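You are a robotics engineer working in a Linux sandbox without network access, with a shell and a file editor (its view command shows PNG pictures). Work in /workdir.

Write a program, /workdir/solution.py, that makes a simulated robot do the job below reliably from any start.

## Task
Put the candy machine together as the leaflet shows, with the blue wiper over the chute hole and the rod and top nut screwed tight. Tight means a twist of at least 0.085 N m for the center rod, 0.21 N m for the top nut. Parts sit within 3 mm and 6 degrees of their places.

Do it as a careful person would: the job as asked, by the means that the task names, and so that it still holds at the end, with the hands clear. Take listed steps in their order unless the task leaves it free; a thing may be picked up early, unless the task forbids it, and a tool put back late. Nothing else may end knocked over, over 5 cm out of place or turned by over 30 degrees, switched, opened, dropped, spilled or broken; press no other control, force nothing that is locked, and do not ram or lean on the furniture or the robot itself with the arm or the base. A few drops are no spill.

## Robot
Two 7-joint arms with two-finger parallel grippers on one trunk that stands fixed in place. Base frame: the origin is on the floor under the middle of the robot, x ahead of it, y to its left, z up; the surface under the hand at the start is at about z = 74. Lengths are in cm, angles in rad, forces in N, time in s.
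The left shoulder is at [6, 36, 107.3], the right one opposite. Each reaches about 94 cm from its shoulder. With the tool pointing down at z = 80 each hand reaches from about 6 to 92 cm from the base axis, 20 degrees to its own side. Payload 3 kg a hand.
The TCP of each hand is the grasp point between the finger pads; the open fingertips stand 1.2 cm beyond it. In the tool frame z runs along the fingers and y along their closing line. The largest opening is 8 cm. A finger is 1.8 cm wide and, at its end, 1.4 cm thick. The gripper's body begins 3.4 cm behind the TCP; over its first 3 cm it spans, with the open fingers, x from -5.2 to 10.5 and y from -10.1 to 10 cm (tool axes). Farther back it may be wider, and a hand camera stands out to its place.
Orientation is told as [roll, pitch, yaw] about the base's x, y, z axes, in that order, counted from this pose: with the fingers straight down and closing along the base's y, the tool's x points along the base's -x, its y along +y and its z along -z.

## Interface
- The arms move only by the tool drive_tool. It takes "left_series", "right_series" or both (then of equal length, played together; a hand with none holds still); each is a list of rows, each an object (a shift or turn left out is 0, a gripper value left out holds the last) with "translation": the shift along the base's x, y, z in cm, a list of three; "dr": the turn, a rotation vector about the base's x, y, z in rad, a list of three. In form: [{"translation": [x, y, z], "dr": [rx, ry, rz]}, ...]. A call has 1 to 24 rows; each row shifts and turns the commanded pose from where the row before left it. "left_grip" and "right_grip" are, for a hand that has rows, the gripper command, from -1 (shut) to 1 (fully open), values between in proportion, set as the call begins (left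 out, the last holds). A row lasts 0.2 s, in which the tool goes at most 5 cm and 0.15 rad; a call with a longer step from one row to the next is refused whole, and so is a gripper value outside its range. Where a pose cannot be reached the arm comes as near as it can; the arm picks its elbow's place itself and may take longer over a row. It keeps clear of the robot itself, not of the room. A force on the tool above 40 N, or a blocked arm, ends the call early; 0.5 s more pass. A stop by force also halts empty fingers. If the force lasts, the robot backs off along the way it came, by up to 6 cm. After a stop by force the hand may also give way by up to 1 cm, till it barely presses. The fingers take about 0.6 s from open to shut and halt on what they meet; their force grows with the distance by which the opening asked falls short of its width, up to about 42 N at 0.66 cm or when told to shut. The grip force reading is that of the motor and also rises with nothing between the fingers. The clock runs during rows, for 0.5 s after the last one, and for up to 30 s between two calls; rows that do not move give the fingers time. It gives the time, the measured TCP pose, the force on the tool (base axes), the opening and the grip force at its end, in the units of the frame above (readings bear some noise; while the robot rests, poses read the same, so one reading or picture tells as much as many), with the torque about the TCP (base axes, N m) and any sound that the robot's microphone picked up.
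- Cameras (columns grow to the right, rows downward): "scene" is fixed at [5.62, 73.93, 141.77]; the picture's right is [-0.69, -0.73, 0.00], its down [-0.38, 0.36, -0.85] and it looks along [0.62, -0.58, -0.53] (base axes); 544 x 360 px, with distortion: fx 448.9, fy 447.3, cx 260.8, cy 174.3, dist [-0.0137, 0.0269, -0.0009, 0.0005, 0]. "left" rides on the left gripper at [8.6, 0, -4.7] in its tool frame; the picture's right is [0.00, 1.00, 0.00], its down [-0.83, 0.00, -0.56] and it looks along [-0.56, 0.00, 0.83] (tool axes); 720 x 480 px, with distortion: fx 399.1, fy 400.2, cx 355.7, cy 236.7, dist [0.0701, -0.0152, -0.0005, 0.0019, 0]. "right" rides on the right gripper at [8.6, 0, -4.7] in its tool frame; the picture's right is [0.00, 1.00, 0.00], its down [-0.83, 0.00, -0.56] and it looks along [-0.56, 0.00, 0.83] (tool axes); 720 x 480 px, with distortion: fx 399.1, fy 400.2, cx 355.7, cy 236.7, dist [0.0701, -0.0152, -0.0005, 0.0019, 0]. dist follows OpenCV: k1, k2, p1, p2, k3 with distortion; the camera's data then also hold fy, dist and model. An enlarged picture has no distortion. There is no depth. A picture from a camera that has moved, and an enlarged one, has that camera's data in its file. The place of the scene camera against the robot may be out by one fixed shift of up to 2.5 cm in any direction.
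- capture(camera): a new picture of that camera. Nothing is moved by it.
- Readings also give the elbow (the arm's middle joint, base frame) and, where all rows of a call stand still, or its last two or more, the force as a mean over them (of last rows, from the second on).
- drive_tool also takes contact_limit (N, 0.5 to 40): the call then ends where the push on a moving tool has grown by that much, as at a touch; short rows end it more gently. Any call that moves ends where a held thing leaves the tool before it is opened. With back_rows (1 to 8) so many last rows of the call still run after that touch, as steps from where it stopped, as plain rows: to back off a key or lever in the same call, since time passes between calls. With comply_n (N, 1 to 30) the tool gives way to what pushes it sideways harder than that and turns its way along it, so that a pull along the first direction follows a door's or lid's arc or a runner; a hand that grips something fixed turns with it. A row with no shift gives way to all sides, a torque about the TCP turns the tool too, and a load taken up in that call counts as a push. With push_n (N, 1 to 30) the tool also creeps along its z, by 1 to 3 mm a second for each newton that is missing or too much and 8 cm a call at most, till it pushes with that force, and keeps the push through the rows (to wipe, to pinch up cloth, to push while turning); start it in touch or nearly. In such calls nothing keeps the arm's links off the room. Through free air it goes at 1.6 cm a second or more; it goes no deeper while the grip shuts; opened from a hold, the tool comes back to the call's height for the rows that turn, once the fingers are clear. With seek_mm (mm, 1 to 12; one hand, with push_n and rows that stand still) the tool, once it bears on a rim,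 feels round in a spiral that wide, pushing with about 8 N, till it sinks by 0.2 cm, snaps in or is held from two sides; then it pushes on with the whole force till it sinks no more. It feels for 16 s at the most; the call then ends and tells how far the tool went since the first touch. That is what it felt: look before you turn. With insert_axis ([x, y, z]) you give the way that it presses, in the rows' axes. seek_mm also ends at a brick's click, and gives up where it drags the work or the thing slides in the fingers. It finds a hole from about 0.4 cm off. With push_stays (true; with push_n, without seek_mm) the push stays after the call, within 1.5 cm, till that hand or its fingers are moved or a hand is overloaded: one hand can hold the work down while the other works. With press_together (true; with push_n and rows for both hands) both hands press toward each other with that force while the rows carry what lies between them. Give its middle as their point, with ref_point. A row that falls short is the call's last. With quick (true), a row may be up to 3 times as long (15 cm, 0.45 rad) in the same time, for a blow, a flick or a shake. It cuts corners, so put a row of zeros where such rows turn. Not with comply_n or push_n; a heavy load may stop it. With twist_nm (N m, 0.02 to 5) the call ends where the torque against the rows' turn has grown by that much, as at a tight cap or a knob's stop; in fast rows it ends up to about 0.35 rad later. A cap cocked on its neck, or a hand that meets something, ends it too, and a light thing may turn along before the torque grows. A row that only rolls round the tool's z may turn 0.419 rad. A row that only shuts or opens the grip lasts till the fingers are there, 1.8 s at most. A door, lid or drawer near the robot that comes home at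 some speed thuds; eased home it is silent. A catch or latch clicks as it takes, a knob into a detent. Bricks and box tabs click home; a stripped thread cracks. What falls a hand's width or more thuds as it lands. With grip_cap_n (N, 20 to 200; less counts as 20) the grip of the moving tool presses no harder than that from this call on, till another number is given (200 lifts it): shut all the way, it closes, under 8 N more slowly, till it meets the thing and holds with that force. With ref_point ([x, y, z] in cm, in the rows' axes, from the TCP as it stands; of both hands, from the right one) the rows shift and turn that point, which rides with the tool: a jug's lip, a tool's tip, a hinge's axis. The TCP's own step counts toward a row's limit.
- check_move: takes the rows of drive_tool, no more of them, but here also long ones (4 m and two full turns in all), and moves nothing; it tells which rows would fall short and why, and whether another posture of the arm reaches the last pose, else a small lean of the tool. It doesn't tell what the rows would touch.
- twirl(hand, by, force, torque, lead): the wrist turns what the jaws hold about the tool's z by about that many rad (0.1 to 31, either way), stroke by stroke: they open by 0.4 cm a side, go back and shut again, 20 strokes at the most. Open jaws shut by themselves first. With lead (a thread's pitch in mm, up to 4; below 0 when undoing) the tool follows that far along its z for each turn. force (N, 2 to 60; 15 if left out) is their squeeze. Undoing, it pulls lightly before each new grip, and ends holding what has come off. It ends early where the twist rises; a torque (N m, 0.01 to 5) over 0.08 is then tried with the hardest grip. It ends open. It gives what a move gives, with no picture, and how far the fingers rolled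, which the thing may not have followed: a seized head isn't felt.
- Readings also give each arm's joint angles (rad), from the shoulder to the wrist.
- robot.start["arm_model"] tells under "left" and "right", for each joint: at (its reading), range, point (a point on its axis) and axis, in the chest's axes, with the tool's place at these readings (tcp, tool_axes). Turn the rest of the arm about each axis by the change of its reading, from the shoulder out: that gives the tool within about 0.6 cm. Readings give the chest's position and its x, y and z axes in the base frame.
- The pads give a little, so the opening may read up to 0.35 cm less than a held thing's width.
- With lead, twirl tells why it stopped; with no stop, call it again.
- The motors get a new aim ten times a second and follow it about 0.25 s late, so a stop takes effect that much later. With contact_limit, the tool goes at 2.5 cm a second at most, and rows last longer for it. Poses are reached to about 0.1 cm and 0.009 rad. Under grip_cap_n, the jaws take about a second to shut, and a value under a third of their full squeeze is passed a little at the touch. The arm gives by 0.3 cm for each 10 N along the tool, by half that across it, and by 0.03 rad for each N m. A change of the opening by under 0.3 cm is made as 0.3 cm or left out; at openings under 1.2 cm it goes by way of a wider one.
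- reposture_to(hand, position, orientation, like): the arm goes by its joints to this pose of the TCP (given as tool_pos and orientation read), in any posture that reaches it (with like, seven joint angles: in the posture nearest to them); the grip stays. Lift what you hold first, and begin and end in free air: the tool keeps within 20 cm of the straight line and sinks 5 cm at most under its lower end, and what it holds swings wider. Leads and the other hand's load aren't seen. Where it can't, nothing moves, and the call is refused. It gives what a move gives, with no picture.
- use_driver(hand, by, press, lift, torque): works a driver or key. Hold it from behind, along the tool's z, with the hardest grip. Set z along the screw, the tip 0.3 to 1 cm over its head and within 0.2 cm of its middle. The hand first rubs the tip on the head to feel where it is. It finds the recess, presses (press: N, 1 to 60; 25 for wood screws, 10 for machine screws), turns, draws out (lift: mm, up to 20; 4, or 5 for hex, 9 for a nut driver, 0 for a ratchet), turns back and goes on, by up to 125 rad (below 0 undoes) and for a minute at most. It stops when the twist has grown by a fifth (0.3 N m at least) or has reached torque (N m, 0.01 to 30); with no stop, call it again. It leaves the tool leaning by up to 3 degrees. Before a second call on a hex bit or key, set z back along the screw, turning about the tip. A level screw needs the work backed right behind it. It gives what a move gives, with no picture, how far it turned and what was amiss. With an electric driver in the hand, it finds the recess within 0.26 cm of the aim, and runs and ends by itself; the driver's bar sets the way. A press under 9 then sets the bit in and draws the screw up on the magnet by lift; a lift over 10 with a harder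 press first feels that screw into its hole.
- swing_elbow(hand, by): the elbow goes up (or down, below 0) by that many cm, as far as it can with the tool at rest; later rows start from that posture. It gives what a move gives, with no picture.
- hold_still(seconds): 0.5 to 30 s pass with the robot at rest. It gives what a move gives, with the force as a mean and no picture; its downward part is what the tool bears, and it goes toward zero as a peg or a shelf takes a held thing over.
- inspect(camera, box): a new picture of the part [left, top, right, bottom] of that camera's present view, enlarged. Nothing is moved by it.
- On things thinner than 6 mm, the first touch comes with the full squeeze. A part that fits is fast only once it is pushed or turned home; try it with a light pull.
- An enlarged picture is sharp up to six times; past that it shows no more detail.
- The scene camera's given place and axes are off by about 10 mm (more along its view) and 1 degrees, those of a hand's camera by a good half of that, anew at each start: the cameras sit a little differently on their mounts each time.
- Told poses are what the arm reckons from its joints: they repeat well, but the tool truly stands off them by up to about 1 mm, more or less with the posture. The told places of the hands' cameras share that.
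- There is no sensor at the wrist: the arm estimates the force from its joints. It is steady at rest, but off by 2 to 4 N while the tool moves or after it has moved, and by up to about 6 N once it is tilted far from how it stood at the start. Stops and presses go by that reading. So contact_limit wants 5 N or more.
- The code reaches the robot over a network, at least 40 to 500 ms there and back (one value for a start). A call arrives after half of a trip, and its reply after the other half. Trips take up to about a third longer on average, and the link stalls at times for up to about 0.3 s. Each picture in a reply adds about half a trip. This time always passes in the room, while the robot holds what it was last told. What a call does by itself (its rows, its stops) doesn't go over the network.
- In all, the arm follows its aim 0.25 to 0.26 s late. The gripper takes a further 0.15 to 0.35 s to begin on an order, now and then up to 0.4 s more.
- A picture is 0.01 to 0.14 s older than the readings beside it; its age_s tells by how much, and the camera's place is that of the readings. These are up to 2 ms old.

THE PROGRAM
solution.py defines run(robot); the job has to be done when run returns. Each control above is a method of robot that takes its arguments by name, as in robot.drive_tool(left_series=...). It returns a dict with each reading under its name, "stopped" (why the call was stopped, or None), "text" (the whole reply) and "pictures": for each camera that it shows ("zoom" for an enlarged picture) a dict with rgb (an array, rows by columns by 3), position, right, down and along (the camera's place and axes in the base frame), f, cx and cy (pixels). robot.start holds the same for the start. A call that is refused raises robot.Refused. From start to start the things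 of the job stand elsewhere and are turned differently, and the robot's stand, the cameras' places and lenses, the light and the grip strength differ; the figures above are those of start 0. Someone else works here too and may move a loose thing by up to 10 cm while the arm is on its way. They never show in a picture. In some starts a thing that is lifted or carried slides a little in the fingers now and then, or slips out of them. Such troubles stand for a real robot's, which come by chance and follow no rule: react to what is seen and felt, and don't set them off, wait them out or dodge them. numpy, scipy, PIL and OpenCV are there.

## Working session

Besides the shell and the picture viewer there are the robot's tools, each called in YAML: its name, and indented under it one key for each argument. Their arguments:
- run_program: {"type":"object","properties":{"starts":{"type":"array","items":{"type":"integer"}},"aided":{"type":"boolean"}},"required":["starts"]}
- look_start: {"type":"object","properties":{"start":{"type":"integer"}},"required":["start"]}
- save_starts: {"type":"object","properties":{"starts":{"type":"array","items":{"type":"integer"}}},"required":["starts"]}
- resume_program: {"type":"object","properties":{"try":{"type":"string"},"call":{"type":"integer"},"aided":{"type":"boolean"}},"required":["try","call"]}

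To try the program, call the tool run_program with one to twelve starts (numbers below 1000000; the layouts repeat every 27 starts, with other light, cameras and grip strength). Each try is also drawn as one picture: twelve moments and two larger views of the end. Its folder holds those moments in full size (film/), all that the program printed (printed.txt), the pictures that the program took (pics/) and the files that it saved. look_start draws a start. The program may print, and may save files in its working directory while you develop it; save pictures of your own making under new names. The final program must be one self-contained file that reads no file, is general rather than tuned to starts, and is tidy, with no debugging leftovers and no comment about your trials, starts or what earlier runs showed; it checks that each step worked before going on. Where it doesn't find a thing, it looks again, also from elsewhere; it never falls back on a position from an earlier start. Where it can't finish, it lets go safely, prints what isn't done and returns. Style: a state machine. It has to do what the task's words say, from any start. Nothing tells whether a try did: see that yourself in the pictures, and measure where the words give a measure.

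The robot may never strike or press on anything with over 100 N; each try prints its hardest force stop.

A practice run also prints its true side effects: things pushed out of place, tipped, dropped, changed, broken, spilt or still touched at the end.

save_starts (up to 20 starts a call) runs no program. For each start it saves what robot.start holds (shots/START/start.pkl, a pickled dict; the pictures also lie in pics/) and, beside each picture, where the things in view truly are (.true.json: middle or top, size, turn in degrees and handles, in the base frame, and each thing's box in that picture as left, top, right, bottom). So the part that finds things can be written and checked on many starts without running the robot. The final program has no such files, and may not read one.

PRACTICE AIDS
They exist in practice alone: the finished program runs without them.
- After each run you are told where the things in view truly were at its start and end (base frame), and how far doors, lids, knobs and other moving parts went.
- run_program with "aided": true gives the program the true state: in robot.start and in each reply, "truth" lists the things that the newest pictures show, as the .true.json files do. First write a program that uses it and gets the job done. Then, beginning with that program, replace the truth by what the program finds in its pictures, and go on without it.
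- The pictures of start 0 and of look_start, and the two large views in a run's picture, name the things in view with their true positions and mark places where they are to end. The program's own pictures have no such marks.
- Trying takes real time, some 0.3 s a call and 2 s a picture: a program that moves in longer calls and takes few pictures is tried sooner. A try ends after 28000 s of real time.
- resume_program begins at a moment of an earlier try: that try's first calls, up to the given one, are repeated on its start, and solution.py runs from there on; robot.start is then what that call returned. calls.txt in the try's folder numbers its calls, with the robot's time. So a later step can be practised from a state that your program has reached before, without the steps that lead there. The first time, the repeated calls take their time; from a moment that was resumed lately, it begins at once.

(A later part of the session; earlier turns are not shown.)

```bash
cd /workdir; tail -n 8 runs/010_start20/calls.txt | cut -c1-600; echo; tail -n 5 runs/010_start14/calls.txt | cut -c1-400; cat runs/010_start2/log.txt; ls runs/010_start20 runs/010_start20/film
```

```text
80 95.4 s check_move
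81 97.3 s drive_tool
82 98.4 s hold_still
83 98.6 s inspect
84 101.0 s check_move
85 104.8 s drive_tool
86 105.0 s check_move
87 107.0 s drive_tool

93 99.7 s inspect
94 102.1 s check_move
95 105.9 s drive_tool
96 105.9 s check_move
97 107.8 s drive_tool
leaflet [-11.537  -1.795  -0.248] lean 0.24@-75 yaw 1.9 0.7016503641823018
wiper [0.72, 0.22, 0.11]
lid [0.87, 0.25, 0.12, 0.1]
gear [0.83, 0.58, 0.42, 0.39]
wheel [0.38, 0.32, 0.31, 0.31]
dish [0.7, 0.39, 0.35, 0.32]
globe [0.72, 0.33, 0.23, 0.22]
nut [0.52, 0.5, 0.43, 0.41]
rod [0.8, 0.63, 0.59, 0.58]
globe True [76.21 49.16 80.36] [76.222 49.155 74.781] lean 0.14@163 yaw 0.2 [0.64, 0.64] 4.0
lid True [75.66 28.71 75.58] [75.674 28.715 74.778] lean 1.19@-165 yaw -3.4 [0.8, 0.8, 0.59] 2.6
dish True [61.57 30.93 75.81] [61.573 30.928 74.806] lean 0.10@-80 yaw 11.2 [0.79, 0.78, 0.47] 2.5
wheel False [84.33 66.9  75.35] [83.857 67.189 76.411] lean 152.22@-31 yaw 166.4 [0.15, 0.14, 0.15] 15.4
gear True [ 81.39 -18.22  75.98] [ 81.043 -18.215  74.628] lean 14.30@-0 yaw -19.4 [0.49, 0.91, 0.41] 3.5
wiper True [ 68.13 -25.7   75.72] [ 68.119 -25.699  74.871] lean 0.56@-22 yaw -109.0 [0.91, 0.9, 0.6] 7.0
nut True [84.25 -1.62 75.13] [84.229 -1.622 76.252] lean 179.07@5 yaw 177.4 [0.66, 0.61, 0.87] 2.4
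rod True [ 74.78 -27.47  80.29] [ 74.799 -27.481  74.839] lean 0.25@149 yaw 0.3 [0.8, 0.8] 1.7
runs/010_start20:
calls.txt
film
film.png
globe0.pkl
globe1.pkl
k001_globe.jpg
k002_globe.jpg
k003_lid.jpg
k004_lid.jpg
leaflet.pkl
lid0.pkl
lid1.pkl
log.txt
pics
printed.txt
s0.pkl
s1.pkl
s2.pkl
s3.pkl
solution.py

runs/010_start20/film:
00_0s.png
01_10s.png
02_17s.png
03_28s.png
04_40s.png
05_51s.png
06_57s.png
07_70s.png
08_80s.png
09_94s.png
10_101s.png
11_107s.png
```

View /workdir/runs/010_start20/film.png

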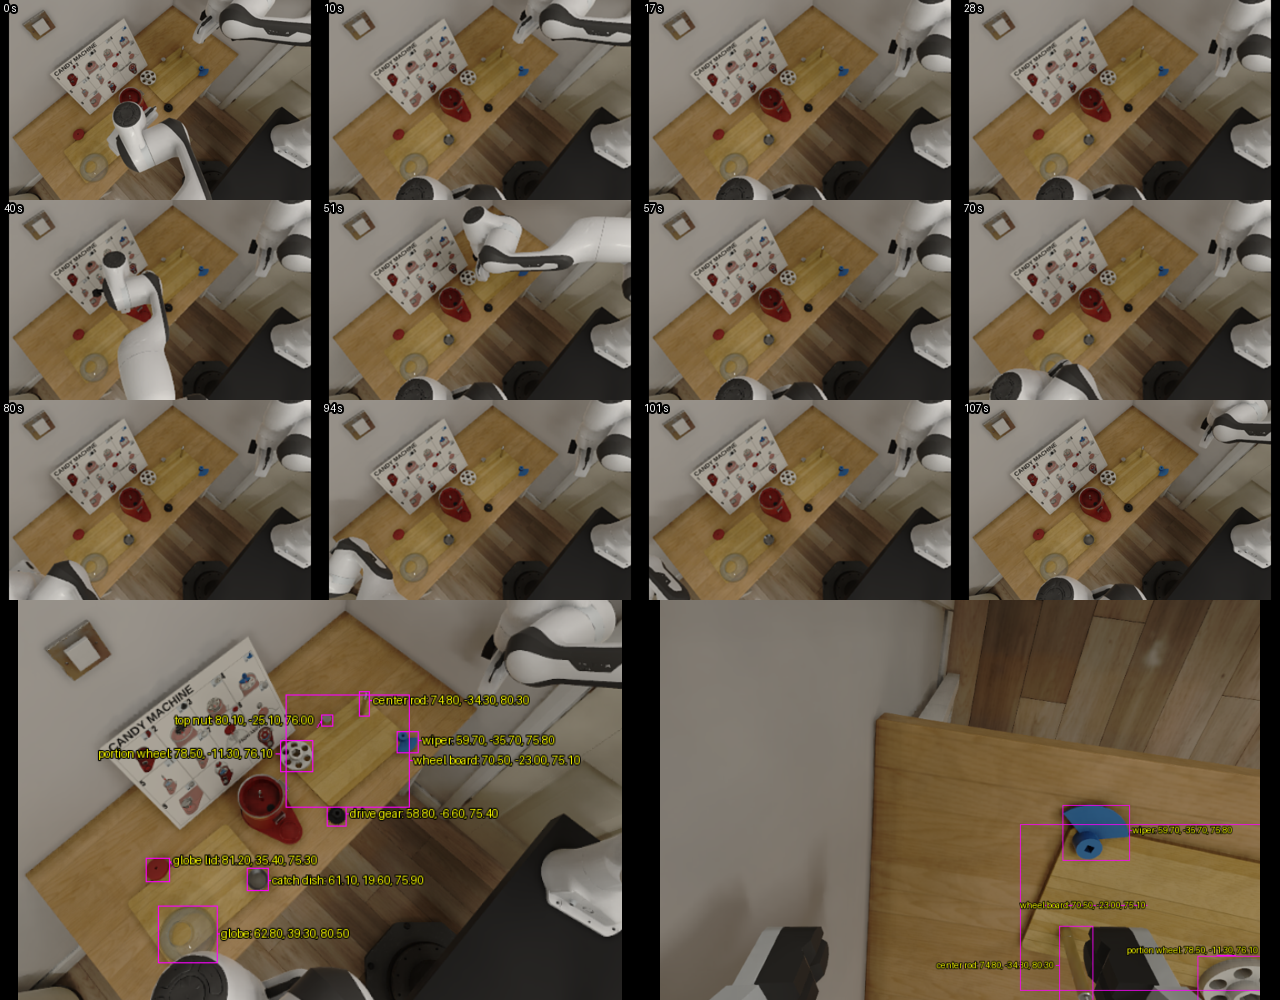

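```bash
cd /workdir; ls -la src exp tools runs; wc -l src/*.py
```

```text
exp:
total 24
drwxr-xr-x  2 agent agent 4096 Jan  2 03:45 .
drwxr-xr-x 10 agent agent 4096 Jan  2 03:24 ..
-rw-r--r--  1 agent agent 1260 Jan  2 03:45 common.py
-rw-r--r--  1 agent agent 1852 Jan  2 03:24 e1.py
-rw-r--r--  1 agent agent  582 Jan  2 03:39 e2.py
-rw-r--r--  1 agent agent 1099 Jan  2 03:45 e3.py

runs:
total 68
drwxr-xr-x 17 agent agent 4096 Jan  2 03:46 .
drwxr-xr-x 10 agent agent 4096 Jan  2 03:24 ..
drwxr-xr-x  4 agent agent 4096 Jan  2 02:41 003_start0
drwxr-xr-x  4 agent agent 4096 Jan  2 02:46 004_start0
drwxr-xr-x  4 agent agent 4096 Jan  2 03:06 005_start0
drwxr-xr-x  4 agent agent 4096 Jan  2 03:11 006_start0
drwxr-xr-x  4 agent agent 4096 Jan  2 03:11 006_start11
drwxr-xr-x  4 agent agent 4096 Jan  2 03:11 006_start4
drwxr-xr-x  4 agent agent 4096 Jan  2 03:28 007_start0
drwxr-xr-x  4 agent agent 4096 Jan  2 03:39 008_start0
drwxr-xr-x  4 agent agent 4096 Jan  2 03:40 008_start1
drwxr-xr-x  4 agent agent 4096 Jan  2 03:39 008_start6
drwxr-xr-x  4 agent agent 4096 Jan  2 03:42 009_start0
drwxr-xr-x  4 agent agent 4096 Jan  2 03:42 009_start1
drwxr-xr-x  4 agent agent 4096 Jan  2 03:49 010_start14
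drwxr-xr-x  4 agent agent 4096 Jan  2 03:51 010_start2
drwxr-xr-x  4 agent agent 4096 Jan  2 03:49 010_start20

src:
total 84
drwxr-xr-x  2 agent agent  4096 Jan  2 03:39 .
drwxr-xr-x 10 agent agent  4096 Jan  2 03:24 ..
-rw-r--r--  1 agent agent  7490 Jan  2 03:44 a_geometry.py
-rw-r--r--  1 agent agent  6811 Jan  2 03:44 b_models.py
-rw-r--r--  1 agent agent 13758 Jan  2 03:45 c_vision.py
-rw-r--r--  1 agent agent  8336 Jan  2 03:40 d_hand.py
-rw-r--r--  1 agent agent  7313 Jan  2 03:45 e_room.py
-rw-r--r--  1 agent agent  6595 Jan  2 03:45 f_plan.py
-rw-r--r--  1 agent agent  4635 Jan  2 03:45 g_find.py
-rw-r--r--  1 agent agent  5026 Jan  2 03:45 h_crew.py

tools:
total 76
drwxr-xr-x  2 agent agent 4096 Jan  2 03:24 .
drwxr-xr-x 10 agent agent 4096 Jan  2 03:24 ..
-rw-r--r--  1 agent agent 2710 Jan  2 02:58 ba0.py
-rwxr-xr-x  1 agent agent  281 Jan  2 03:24 build.sh
-rw-r--r--  1 agent agent 1389 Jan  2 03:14 cal.pkl
-rw-r--r--  1 agent agent 1365 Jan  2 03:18 col.py
-rw-r--r--  1 agent agent 4571 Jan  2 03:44 dev.py
-rw-r--r--  1 agent agent 1573 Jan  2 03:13 fing.py
-rw-r--r--  1 agent agent 2334 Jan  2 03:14 fing2.py
-rw-r--r--  1 agent agent 1404 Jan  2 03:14 fing3.py
-rw-r--r--  1 agent agent 4522 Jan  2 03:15 geo1.py
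-rw-r--r--  1 agent agent 1677 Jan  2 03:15 geo2.py
-rw-r--r--  1 agent agent 3034 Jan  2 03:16 geo3.py
-rw-r--r--  1 agent agent 2857 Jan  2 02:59 lib0.py
-rwxr-xr-x  1 agent agent   67 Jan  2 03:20 py
-rw-r--r--  1 agent agent  922 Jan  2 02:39 sheet.py
-rw-r--r--  1 agent agent  186 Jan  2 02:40 truth.py
  207 src/a_geometry.py
  183 src/b_models.py
  262 src/c_vision.py
  173 src/d_hand.py
  172 src/e_room.py
  143 src/f_plan.py
  100 src/g_find.py
  119 src/h_crew.py
 1359 total
```

```bash
cd /workdir; cat src/a_geometry.py src/b_models.py
```

```text
"""Assembles the candy machine of the leaflet with a two-armed robot.

Every part is found by fitting a model of its edges to hand camera pictures. The
same fit tells how a part sits in the fingers and whether it ended in its place.
Lengths are in cm and angles in rad; a pose is a 4 x 4 matrix.
"""
import itertools
from collections import namedtuple
from dataclasses import dataclass
from functools import cached_property

import cv2
import numpy as np
from scipy.optimize import least_squares
from scipy.spatial.transform import Rotation

UP = np.array([0.0, 0.0, 1.0])
rad = np.radians
norm = np.linalg.norm
inverse = np.linalg.inv


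# ---------------------------------------------------------------- geometry

def unit(v):
    return v / np.maximum(norm(v, axis=-1, keepdims=True), 1e-9)


def dot(a, b):
    return (a * b).sum(-1)


def turn(vector):
    return Rotation.from_rotvec(vector).as_matrix()


def turn_of(matrix):
    return Rotation.from_matrix(matrix[..., :3, :3]).as_rotvec()


def turn_onto(a, b):
    """The shortest rotation that takes direction a to direction b."""
    axis = np.cross(a, b)
    return turn(unit(axis) * np.arctan2(norm(axis), np.dot(a, b)))


def pose(position=(0, 0, 0), rotation=np.eye(3)):
    T = np.eye(4)
    T[:3, :3], T[:3, 3] = rotation, position
    return T


def spin(angle):
    return pose(rotation=turn(UP * angle))


def lift(height):
    return pose(UP * height)


def apply(T, points):
    return np.asarray(points, float) @ T[:3, :3].T + T[:3, 3]


def heading(angle):
    return np.array([np.cos(angle), np.sin(angle), 0.0])


def bearing(v):
    return np.arctan2(v[1], v[0])


def wrap(angle, period=2 * np.pi):
    return (angle + period / 2) % period - period / 2


def angle_between(a, b):
    return np.arctan2(norm(np.cross(a, b)), np.dot(a, b))


def lean_of(T):
    """The angle of a pose's z axis from straight up."""
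    return angle_between(T[:3, 2], UP)


def polygon(radius, corners, phase=0.0, centre=(0, 0)):
    a = phase + np.arange(corners) * 2 * np.pi / corners
    return np.c_[np.cos(a), np.sin(a)] * radius + centre


def box(x0, x1, y0, y1):
    return np.array([[x0, y0], [x1, y0], [x1, y1], [x0, y1]], float)


# ---------------------------------------------------------------- shapes

class Region:
    """A filled polygon that answers quickly whether points lie in it."""
    CELL = 0.02

    def __init__(self, outline):
        outline = np.asarray(outline, float)
        self.corner = outline.min(0) - 3 * self.CELL
        cells = (outline - self.corner) / self.CELL
        self.grid = np.zeros(cells.max(0).astype(int)[::-1] + 4, np.uint8)
        cv2.fillPoly(self.grid, [np.round(cells).astype(np.int32)], 1)

    def holds(self, a, b):
        rows, columns = self.grid.shape
        i = np.clip((b - self.corner[1]) / self.CELL + 0.5, 0, rows - 1).astype(int)
        j = np.clip((a - self.corner[0]) / self.CELL + 0.5, 0, columns - 1).astype(int)
        return self.grid[i, j] > 0


class Shape:
    """A solid round its z axis, with prisms added or cut, and the edges that it shows."""

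    def __init__(self, radius, height, profile=None, spacing=0.2, keyed=False):
        self.radius, self.height, self.spacing, self.keyed = radius, height, spacing, keyed
        self.middle = UP * height / 2
        self.lathe = None if profile is None else Region(profile)
        self.prisms, self.blocks = [], []
        self.points, self.tangents = np.zeros((0, 3)), np.zeros((0, 3))
        self.flanks = np.zeros((0, 4))
        self.bulges = []

    def prism(self, outline, z0, z1, solid=True):
        self.prisms.append((Region(outline), z0, z1, solid))
        self.blocks.append([(x, y, z) for x, y in outline for z in (z0, z1)])

    def _edge(self, points, tangents):
        self.points = np.r_[self.points, points]
        self.tangents = np.r_[self.tangents, tangents]

    def _steps(self, length):
        count = max(1, int(round(length / self.spacing)))
        return (np.arange(count)[:, None] + 0.5) / count

    def line(self, a, b):
        a, b = np.array(a, float), np.array(b, float)
        points = a + self._steps(norm(b - a)) * (b - a)
        self._edge(points, np.tile(unit(b - a), (len(points), 1)))

    def outline(self, corners, z):
        for a, b in zip(corners, np.roll(corners, -1, 0)):
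            self.line([*a, z], [*b, z])

    def uprights(self, corners, z0, z1):
        for a in corners:
            self.line([*a, z0], [*a, z1])

    def rim(self, r, z, centre=(0, 0), span=(-np.pi, np.pi)):
        a = span[0] + self._steps(r * (span[1] - span[0]))[:, 0] * (span[1] - span[0])
        c, s = np.cos(a), np.sin(a)
        self._edge(np.c_[centre[0] + r * c, centre[1] + r * s, z + 0 * a], np.c_[-s, c, 0 * a])

    def flank(self, *profile):
        """A round wall, whose outline in a picture depends on the viewpoint."""
        for a, b in itertools.pairwise(np.array(profile, float)):
            points = a + self._steps(norm(b - a)) * (b - a)
            self.flanks = np.r_[self.flanks, np.c_[points, np.tile(unit(b - a), (len(points), 1))]]

    def bulge(self, radius, half_height, centre, z0, z1):
        """An ellipsoid's wall between the heights z0 and z1."""
        self.bulges.append((np.array([radius, radius, half_height]), UP * centre, z0, z1))

    def edges(self, eye):
        """Points and directions of all edges and outlines as seen from eye."""
        r, z, dr, dz = self.flanks.T
        cosine = (dz * r - dr * (z - eye[2])) / (dz * np.hypot(*eye[:2]) + 1e-9)
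        points, tangents = [self.points], [self.tangents]
        seen = abs(cosine) < 0.98
        for side in (1, -1):
            a = bearing(eye) + side * np.arccos(cosine[seen])
            c, s = np.cos(a), np.sin(a)
            points.append(np.c_[r[seen] * c, r[seen] * s, z[seen]])
            tangents.append(np.c_[dr[seen] * c, dr[seen] * s, dz[seen]])
        for axes, centre, z0, z1 in self.bulges:
            to_eye = (eye - centre) / axes
            share = 1 / max(to_eye @ to_eye, 1.01)
            a = 2 * np.pi * self._steps(2 * np.pi * axes[0])
            u, v = turn_onto(UP, unit(to_eye)).T[:2]
            ring = centre + axes * (share * to_eye + np.sqrt(1 - share) * (np.cos(a) * u + np.sin(a) * v))
            kept = (ring[:, 2] > z0) & (ring[:, 2] < z1)
            points.append(ring[kept])
            tangents.append(unit(axes * (np.cos(a) * v - np.sin(a) * u))[kept])
        points, tangents = np.concatenate(points), np.concatenate(tangents)
        return points, tangents, np.arange(len(points)) >= len(self.points)

    def holds(self, points):
        x, y, z = np.moveaxis(points, -1, 0)
        inside = self.lathe.holds(np.hypot(x, y), z) if self.lathe else np.zeros(z.shape, bool)
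        for region, z0, z1, solid in self.prisms:
            inside[(z > z0) & (z < z1) & region.holds(x, y)] = solid
        return inside

    def hides(self, points, eye, start=0.0):
        """Whether the solid lies between the points and the eye (all in its own frame)."""
        rays = unit(eye - points)
        bound = np.hypot(self.radius, self.height / 2)
        closest = ((self.middle - points) * rays).sum(1)
        near = np.maximum(closest - bound, start)
        far = np.maximum(np.minimum(closest + bound, norm(eye - points, axis=1)), near)
        depth = near[:, None] + (far - near)[:, None] * np.linspace(0, 1, 90)
        return self.holds(points[:, None] + depth[..., None] * rays[:, None]).any(1)


# ---------------------------------------------------------------- models of the things

def turned(profile, rims, flanks, spacing, keyed=False):
    """A shape from its profile, with the indices of its sharp rims and its round walls."""
    profile = np.array(profile, float)
    shape = Shape(*profile.max(0), profile, spacing, keyed)
    for i in rims:
        shape.rim(*profile[i])
    for i in flanks:
        shape.flank(profile[i], profile[i + 1])
    return shape


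def hexagon(across_flats):
    return polygon(across_flats / np.sqrt(3), 6)


def square(side):
    return polygon(side / np.sqrt(2), 4, np.pi / 4)


def gear_shape():
    shape = Shape(2.45, 2.8, [(0, 0), (2.2, 0), (2.2, 0.78), (0, 0.78)], 0.12, keyed=True)
    hub = hexagon(2.2)
    shape.prism(hub, 0.7, 2.78)
    shape.prism(polygon(0.55, 24), -1, 4, solid=False)
    shape.uprights(hub, 0.78, 2.78)
    for z in (0.78, 2.78):
        shape.outline(hub, z)
    for z in (0, 2.78):
        shape.rim(0.547, z)
    for a in np.arange(24) * np.pi / 12:
        tooth = box(2.2, 2.44, -0.117, 0.117) @ turn(UP * a)[:2, :2].T
        shape.prism(tooth, 0, 0.78)
        shape.line([*tooth[1], 0], [*tooth[1], 0.78])
        for z in (0, 0.78):
            shape.rim(2.2, z, span=(a + 0.06, a + 0.2))
            for start, end in itertools.pairwise(tooth):
                shape.line([*start, z], [*end, z])
    return shape


def wheel_shape():
    shape = turned([(0, 0), (4.4, 0), (4.4, 1.1), (1.853, 1.1), (1.853, 2.395), (0, 2.395)],
                   [1, 2, 3, 4], [1, 3], 0.2, keyed=True)
    for centre in polygon(3.095, 6):
        shape.prism(polygon(0.98, 24, 0, centre), -1, 3, solid=False)
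        shape.rim(0.977, 0, centre)
        shape.rim(0.977, 1.1, centre)
    shape.spacing = 0.1
    hole = hexagon(2.307)
    shape.prism(hole, -1, 3, solid=False)
    shape.outline(hole, 0)
    shape.outline(hole, 2.395)
    shape.uprights(hole, 0, 2.395)
    return shape


def wiper_shape():
    """The hub stands on the z axis and the fan points along x."""
    shape = turned([(0, 0), (1.3, 0), (1.3, 1.7), (0, 1.7)], [2], [1], 0.1, keyed=True)
    shape.radius = 4.4
    half = 1.043
    shape.prism([(0, 0)] + [4.39 * heading(a)[:2] for a in np.linspace(-half, half, 20)], 0, 0.24)
    shape.prism(square(0.77), -1, 3, solid=False)
    shape.outline(square(0.77), 0)
    shape.outline(square(0.77), 1.7)
    shape.rim(1.3, 0, span=(1.1, 2 * np.pi - 1.1))
    shape.rim(1.3, 0.24, span=(-1, 1))
    shape.spacing = 0.15
    for z in (0, 0.24):
        shape.rim(4.39, z, span=(-half, half))
        for a in (-half, half):
            shape.line(1.3 * heading(a) + UP * z, 4.39 * heading(a) + UP * z)
    return shape


def rod_shape():
    shape = turned([(0, 0), (0.697, 0), (0.697, 1.58), (0.697, 8.58), (0.28, 8.58), (0.28, 10.7),
                    (0.2, 10.9), (0, 10.9)], [], [1, 2, 4], 0.16)
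    shape.spacing = 0.07
    for r, z in ((0.697, 0), (0.697, 1.58), (0.697, 8.58), (0.24, 10.85)):
        shape.rim(r, z)
    return shape


def globe_shape():
    """Clear, so it hides nothing."""
    shape = Shape(6.6, 11.15, None, 0.25)
    shape.bulge(6.53, 5.72, 4.41, 1.0, 9.5)
    shape.bulge(6.24, 5.45, 4.41, 1.2, 9.3)
    shape.rim(5.18, 0)
    shape.spacing = 0.14
    for r in (2.39, 2.7):
        shape.rim(r, 11.15)
        shape.flank((r, 9.9), (r, 11.15))
    return shape


def lid_shape():
    shape = turned([(0.357, 0), (2.17, 0), (2.17, 0.59), (2.895, 0.59), (2.895, 1.39), (0.357, 1.595)],
                   [1, 3, 4], [1, 3], 0.14)
    shape.spacing = 0.07
    shape.rim(0.357, 1.595)
    return shape


def nut_shape():
    return turned([(0.3, 0), (0.79, 0), (0.79, 0.63), (1.4, 0.63), (1.4, 1.53), (1.2, 1.99), (0, 2.25), (0, 1.4),
                   (0.3, 1.4)], [0, 1, 3, 4, 5], [1, 3, 4], 0.08)


def dish_shape():
    return turned([(0, 0), (2.097, 0), (2.097, 0.73), (2.7, 2.0), (2.537, 2.0), (1.89, 0.3), (0, 0.3)],
                  [1, 3, 4, 5], [1, 2], 0.14)


SEAT_X, FLOOR_Z, LEDGE_Z, RIM_Z, SQUARE_Z, POST_Z = 9.41, 6.98, 9.56, 10.1, 11.9, 13.1


def machine_shape():
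    """The base stands on the table with its post on the z axis and its chute along x."""
    shape = turned([(0, 0), (6.2, 0), (6.2, 0.95), (5.9, 0.95), (5.4, 7.5), (5.7, LEDGE_Z), (5.7, RIM_Z),
                    (5.284, RIM_Z), (5.284, LEDGE_Z), (4.583, LEDGE_Z), (4.583, FLOOR_Z), (0.5, FLOOR_Z),
                    (0.5, 10.07), (0.3, 10.07), (0.3, POST_Z), (0, POST_Z)], [5, 6, 7, 9], [], 0.25, keyed=True)
    shape.radius = 7.0
    shape.spacing = 0.12
    shape.rim(1.04, FLOOR_Z, (3.1, 0))
    shape.rim(0.506, 10.07)
    shape.flank((0.31, 12.0), (0.31, 12.9))
    shape.prism(square(0.685), 10, SQUARE_Z)
    shape.outline(square(0.685), SQUARE_Z)
    shape.uprights(square(0.685), 10.07, SQUARE_Z)
    shape.prism(box(5, 6.39, -1.6, 1.6), 3.45, 5.49)
    for side in (-1.608, 1.608):
        shape.line([6.39, side, 3.45], [6.39, side, 5.49])
    for z in (3.45, 5.49):
        shape.line([6.39, -1.608, z], [6.39, 1.608, z])
    shape.spacing = 0.2
    for r in (2.237, 2.597):
        shape.rim(r, 1.306, (SEAT_X, 0))
    shape.rim(3.36, 0.32, (SEAT_X, 0), (-1.2, 1.2))
    return shape


LEAFLET_LEAN, LEAFLET_HALF = rad(30), 21.0


def leaflet_shape():
    """Its foot lies along y, and it faces x."""
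    shape = Shape(LEAFLET_HALF, 1.0, None, 0.6, keyed=True)
    top = 29.7 * np.array([-np.sin(LEAFLET_LEAN), 0, np.cos(LEAFLET_LEAN)])
    left, right = np.array([[0, -LEAFLET_HALF, 0.3], [0, LEAFLET_HALF, 0.3]])
    for a, b in itertools.pairwise([left + top, left, right, right + top]):
        shape.line(a, b)
    return shape


def pads_shape(width):
    """The edges of the two dark finger pads in the tool frame, at an opening."""
    shape = Shape(6.0, 0.6, None, 0.05, keyed=True)
    for side in (-1, 1):
        for a, b in (((0.862, 0.949, -0.45), (0.862, 0.949, 0.85)), ((0.89, 0.1, -0.55), (0.89, 0.8, -0.55)),
                     ((-0.89, 0.1, -0.54), (-0.89, 0.72, -0.54)), ((0.72, 0.1, 1.097), (0.72, 0.8, 1.097)),
                     ((0.7, 0.804, -0.583), (-0.7, 0.804, -0.583)), ((-0.35, 0, -0.53), (-0.78, 0, -0.53))):
            shape.line(*((np.array(p) + [0, width / 2, 0]) * [1, side, 1] for p in (a, b)))
    return shape


def fingers_shape(width):
    """The room that the fingers take up in the tool frame, for what they hide."""
    shape = Shape(width / 2 + 3.5, 1.4)
    shape.middle = np.zeros(3)
    for side in (-1, 1):
        for z0, z1, half, inner, outer in ((-0.65, 1.28, 0.95, -0.04, 1.55), (-1.6, -0.6, 1.05, 0.6, 2.1),
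                                           (-3.5, -1.6, 1.15, 0.6, 2.9)):
            shape.prism(box(-half, half, side * (width / 2 + inner), side * (width / 2 + outer)), z0, z1)
    return shape


MACHINE = machine_shape()
```

```bash
cd /workdir; cat src/c_vision.py
```

```text
# ---------------------------------------------------------------- fitting shapes to pictures

Fit = namedtuple('Fit', 'pose support')
Sight = namedtuple('Sight', 'points tangents')


class View:
    """A picture without distortion, its camera's pose, and what may stand in the way."""
    DIRECTIONS = 8

    def __init__(self, picture, camera, screens=()):
        rgb = picture['rgb']
        self.filled = np.ones(rgb.shape[:2], np.float32)
        self.f, self.centre = picture['f'], np.array([picture['cx'], picture['cy']])
        if 'dist' in picture:
            lens = np.array([[self.f, 0, picture['cx']], [0, picture['fy'], picture['cy']], [0, 0, 1]])
            ideal = lens.copy()
            ideal[1, 1] = self.f
            rgb, self.filled = (cv2.undistort(layer, lens, np.array(picture['dist']), None, ideal)
                                for layer in (rgb, self.filled))
        self.rgb = rgb
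        self.size = np.array(rgb.shape[1::-1])
        self.camera, self.eye = camera, camera[:3, 3]
        self.screens = list(screens)
        self._blurred, self._fields = {}, {}

    def project(self, points):
        local = (points - self.eye) @ self.camera[:3, :3]
        return self.f * local[..., :2] / np.maximum(local[..., 2:], 0.5) + self.centre

    def rays(self, pixels):
        xy = (np.asarray(pixels, float) - self.centre) / self.f
        return unit(np.concatenate([xy, np.ones_like(xy[..., :1])], -1) @ self.camera[:3, :3].T)

    def at_height(self, pixels, z):
        rays = self.rays(pixels)
        return self.eye + rays * (z - self.eye[2]) / np.minimum(rays[..., 2:], -1e-3)

    def scale(self, point):
        """Pixels per cm at a point."""
        return self.f / max((point - self.eye) @ self.camera[:3, 2], 2.0)

    def contains(self, pixels, margin=4):
        return ((pixels > margin) & (pixels < self.size - 1 - margin)).all(-1)

    def free(self, hulls=()):
        """1 where the picture shows the room; 0 on the fingers, on the hulls and beyond its border."""
        free = (self.filled > 0.99).astype(np.float32)
        fingers = [apply(place, corners) for shape, place in self.screens[:1] for corners in shape.blocks]
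        for corners in [*fingers, *hulls]:
            cv2.fillConvexPoly(free, cv2.convexHull(self.project(corners).astype(np.int32)), 0)
        return cv2.erode(free, np.ones((7, 7), np.uint8), borderValue=0)

    @cached_property
    def tones(self):
        """Redness, blueness and brightness as logarithms, against those of the wood in the picture."""
        red, green, blue = np.moveaxis(np.log(cv2.GaussianBlur(self.rgb.astype(np.float32), (0, 0), 0.8) + 4), -1, 0)
        tones = np.stack([red - green, blue - green, green], -1)
        sample = tones[::6, ::6][self.free()[::6, ::6] > 0]
        yellowness = sample[:, 0].clip(max=0.3) - sample[:, 1]
        return tones - np.median(sample[yellowness > np.percentile(yellowness, 80) - 0.2], 0)

    def blurred(self, sigma):
        """The picture on a tone scale that favours dark areas, and its gradient noise."""
        step = max(0, round(2 * np.log2(sigma / 0.8)))
        if step not in self._blurred:
            tones = np.log(self.rgb.astype(np.float32) + 24)
            tones = cv2.GaussianBlur(tones, (0, 0), 0.8 * 2 ** (step / 2))
            noise = np.median(norm(tones[1::3, ::3][:100] - tones[::3, ::3][:100], axis=-1))
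            self._blurred[step] = tones, noise + 2e-4
        return self._blurred[step]

    def edge_field(self, slack):
        """For each direction and place, how clear an edge lies within slack pixels."""
        step = max(0, round(np.log2(slack / 1.5)))
        if step not in self._fields:
            shrink = 2 ** max(0, step - 1)
            tones, noise = self.blurred(max(1.1, 0.5 * shrink))
            gx, gy = (cv2.Sobel(tones, cv2.CV_32F, *d) / 8 for d in ((1, 0), (0, 1)))
            xx, yy, xy = (gx * gx).sum(-1), (gy * gy).sum(-1), (gx * gy).sum(-1)
            layers = []
            for a in np.arange(self.DIRECTIONS) * np.pi / self.DIRECTIONS:
                c, s = np.cos(a), np.sin(a)
                across = np.sqrt(abs(s * s * xx + c * c * yy - 2 * c * s * xy))
                along = np.sqrt(abs(c * c * xx + s * s * yy + 2 * c * s * xy))
                edge = np.maximum(across - 1.2 * along - noise, 0).astype(np.float32)
                edge = cv2.dilate(edge / (edge + 5 * noise), np.ones((shrink + 1,) * 2, np.uint8))
                edge = cv2.GaussianBlur(edge[::shrink, ::shrink], (0, 0), 1.2 if step else 0.7)
                layers.append(edge - 0.5 * cv2.blur(edge, (15, 15)))
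            self._fields[step] = np.stack(layers), shrink
        return self._fields[step]

    def sight(self, shape, T):
        """The edge points of a shape at pose T that this view should show."""
        eye = apply(inverse(T), self.eye)
        points, tangents, smooth = shape.edges(eye)
        world = apply(T, points)
        seen = self.contains(self.project(world))
        seen &= norm(np.cross(unit(points - eye), tangents), axis=1) > 0.25
        outward = unit(points * [1, 1, 0]) * np.where(smooth, 0.06, 0.0)[:, None]
        seen[seen] = ~shape.hides((points + outward)[seen], eye, 0.12)
        for other, place in self.screens:
            into = inverse(place)
            seen[seen] = ~other.hides(apply(into, world[seen]), apply(into, self.eye), 0.05)
        return Sight(points[seen], tangents[seen])

    def edges_near(self, pixels, normals, reach):
        """Offsets and strengths of the three best edges across each point."""
        step = max(0.5, reach / 9)
        tones, noise = self.blurred(max(0.8, 0.9 * step))
        offsets = np.arange(-11, 12) * step
        tangents = normals[:, ::-1] * [1, -1]
        lines = []
        for side in (-1.5, 0, 1.5):
            at = pixels[:, None] + offsets[:, None] * normals[:, None] + side * max(step, 1) * tangents[:, None]
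            lines.append(cv2.remap(tones, at.astype(np.float32), None, cv2.INTER_CUBIC, None, cv2.BORDER_REPLICATE))
        mean = sum(lines) / 3
        slope = norm(mean[:, 2:] - mean[:, :-2], axis=-1) / (2 * step)
        sideways = norm(lines[2] - lines[0], axis=-1)[:, 2:-2] / (3 * max(step, 1))
        before, here, after = slope[:, :-2], slope[:, 1:-1], slope[:, 2:]
        peak = (here > before) & (here >= after) & (here > 1.8 * noise) & (sideways < 0.6 * here)
        place = offsets[2:-2] + step * 0.5 * (before - after) / np.minimum(before - 2 * here + after, -1e-9)
        strength = np.where(peak, here / (here + 8 * noise), 0)
        best = np.argsort(-strength, 1)[:, :3]
        return np.take_along_axis(place, best, 1), np.take_along_axis(strength, best, 1)


def picture_normals(view, points, tangents):
    pixels = view.project(points)
    return pixels, unit(view.project(points + 0.01 * tangents) - pixels)[:, ::-1] * [1, -1]


def nudged(T, steps, pivot):
    """Poses moved by steps (shift, then rotation vector) about a point of their own."""
    T = np.broadcast_to(T, steps.shape[:-1] + (4, 4))
    moved = T.copy()
    moved[..., :3, :3] = turn(steps[..., 3:]) @ T[..., :3, :3]
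    moved[..., :3, 3] += steps[..., :3] + (T[..., :3, :3] - moved[..., :3, :3]) @ pivot
    return moved


def paired(shapes, views):
    """Each view with its shape; shapes is one for all views, or a list."""
    return list(zip(shapes if isinstance(shapes, list) else itertools.repeat(shapes), views))


def support(shapes, T, views, tolerance=0.04):
    """The share of the edges that should show at this pose and do."""
    found = []
    for shape, view in paired(shapes, views):
        sight = view.sight(shape, T)
        if len(sight.points):
            pixels, normals = picture_normals(view, apply(T, sight.points), sight.tangents @ T[:3, :3].T)
            limit = max(1.0, tolerance * view.scale(apply(T, shape.middle)))
            offsets, strengths = view.edges_near(pixels, normals, 3 * limit)
            found.append((np.minimum(2.5 * strengths, 1) * np.exp(-0.5 * (offsets / limit) ** 2)).max(1))
    return float(np.concatenate(found).sum() / (sum(map(len, found)) + 8)) if found else 0.0


def refine(shapes, T, views, reaches=(0.3, 0.15, 0.08), spread=(2, 2, 2, 1, 1, 1), axes=np.eye(3), anchor=None):
    """Moves a pose till its edges lie on those in the views.

    spread tells how far the shifts along the axes and the turns about them may
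    plausibly stray from the anchor pose.
    """
    anchor = T if anchor is None else anchor
    stiffness = np.kron(np.eye(2), axes.T) / np.maximum(spread, 1e-4)[:, None]
    for reach in reaches:
        matches = []
        for shape, view in paired(shapes, views):
            sight = view.sight(shape, T)
            if len(sight.points):
                pixels, normals = picture_normals(view, apply(T, sight.points), sight.tangents @ T[:3, :3].T)
                span = max(3.0, reach * view.scale(apply(T, shape.middle)))
                matches.append((view, sight.points, pixels, normals, span, *view.edges_near(pixels, normals, span)))
        for width in (0.7, 0.5, 0.35, 0.25, 0.18):
            pivot = apply(T, shape.middle)
            rows = [stiffness]
            errors = [stiffness @ np.r_[apply(anchor, shape.middle) - pivot, turn_of(anchor @ inverse(T))]]
            for view, points, pixels, normals, span, offsets, strengths in matches:
                world = apply(T, points)
                now = view.project(world)
                gaps = offsets - ((now - pixels) * normals).sum(1, keepdims=True)
                weights = strengths / (1 + (gaps / (width * span)) ** 2) ** 2
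                pick = np.arange(len(gaps)), weights.argmax(1)
                weight = np.sqrt(weights[pick]) / (width * span)
                slope = np.stack([((view.project(world + 1e-3 * d) - now) * normals).sum(1) for d in np.eye(3)], 1) / 1e-3
                rows.append(np.c_[slope, np.cross(world - pivot, slope)] * weight[:, None])
                errors.append(gaps[pick] * weight)
            step = np.linalg.lstsq(np.concatenate(rows), np.concatenate(errors), rcond=None)[0]
            T = nudged(T, step, shape.middle)
    return Fit(T, support(shapes, T, views))


def likeness(shape, poses, sights, slack):
    """A quick, blurred measure of edge support for many poses at once."""
    total, count = np.zeros(len(poses)), 8
    for view, sight in sights:
        field, shrink = view.edge_field(slack * view.scale(apply(poses[0], shape.middle)))
        keep = np.linspace(0, len(sight.points) - 1, min(len(sight.points), 130)).astype(int)
        rotations = poses[:, :3, :3].transpose(0, 2, 1)
        world = sight.points[keep] @ rotations + poses[:, None, :3, 3]
        pixels = view.project(world)
        ahead = view.project(world + 0.02 * sight.tangents[keep] @ rotations) - pixels
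        layer = np.round(np.arctan2(ahead[..., 1], ahead[..., 0]) * len(field) / np.pi).astype(int) % len(field)
        u, v = np.moveaxis(np.clip(np.round(pixels / shrink), 0, np.array(field.shape[:0:-1]) - 1).astype(int), -1, 0)
        total += (field[layer, v, u] * view.contains(pixels)).sum(1)
        count += len(keep)
    return total / count


def scatter(shape, guess, spread, samples, axes):
    """Poses within a spread of shifts and turns; the last turn is about the shape's own axis."""
    steps = np.random.default_rng(0).uniform(-1, 1, (samples, 6)) * spread
    steps[0] = 0
    poses = nudged(guess, steps * [1, 1, 1, 1, 1, 0] @ np.kron(np.eye(2), axes.T), shape.middle)
    poses[:, :3, :3] = poses[:, :3, :3] @ turn(steps[:, 5:] * UP)
    return poses


def search(shape, guess, views, spread, samples=2500, keep=3, grain=1.0, axes=np.eye(3)):
    """The best fit within about the given spread of a guessed pose."""
    chance = np.random.default_rng(0)
    spread = np.array(spread, float)
    poses = scatter(shape, guess, spread, samples, axes)
    sights = [(view, view.sight(shape, guess)) for view in views]
    lever = np.array([1, 1, 1] + [1 / shape.radius] * 3)
    for slack in grain * np.array([0.35, 0.2, 0.1]):
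        leaders = distinct(shape, poses, likeness(shape, poses, sights, slack), 12, 1.5 * slack)
        steps = chance.normal(size=(len(leaders), 90, 6)) * np.minimum(0.6 * slack * lever, spread / 2)
        steps[:, 0] = 0
        poses = nudged(np.repeat(leaders, 90, 0), steps.reshape(-1, 6) @ np.kron(np.eye(2), axes.T), shape.middle)
    leaders = distinct(shape, poses, likeness(shape, poses, sights, 0.08 * grain), keep, 0.25 * grain)
    reaches = grain * np.array([0.3, 0.15, 0.08])
    return best_fit(refine(shape, T, views, reaches, spread, axes) for T in leaders)


def search_among(shape, guesses, views, spread, samples=2500):
    """The best fit round the likeliest of several guesses."""
    def promise(guess):
        sights = [(view, view.sight(shape, guess)) for view in views]
        return likeness(shape, scatter(shape, guess, np.array(spread), 700, np.eye(3)), sights, 0.35).max()

    likeliest = sorted(guesses, key=promise)[-3:] if len(guesses) > 3 else guesses
    return best_fit(search(shape, guess, views, spread, samples, 2) for guess in likeliest)


def best_fit(fits):
    return max(fits, key=lambda fit: fit.support)


def distinct(shape, poses, scores, count, apart):
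    """The best poses that differ from one another by more than apart (cm, at the rim)."""
    marks = (poses[:, :3] @ np.array([[0, 0, shape.radius], [0, 0, 0], [0, shape.height, 0], [1, 1, 1]]))
    marks[:, :, 2] *= shape.keyed
    chosen, scores = [], scores.copy()
    while len(chosen) < count and np.isfinite(scores.max()):
        chosen.append(scores.argmax())
        scores[norm(marks - marks[chosen[-1]], axis=1).max(1) < apart] = -np.inf
    return poses[chosen]
```

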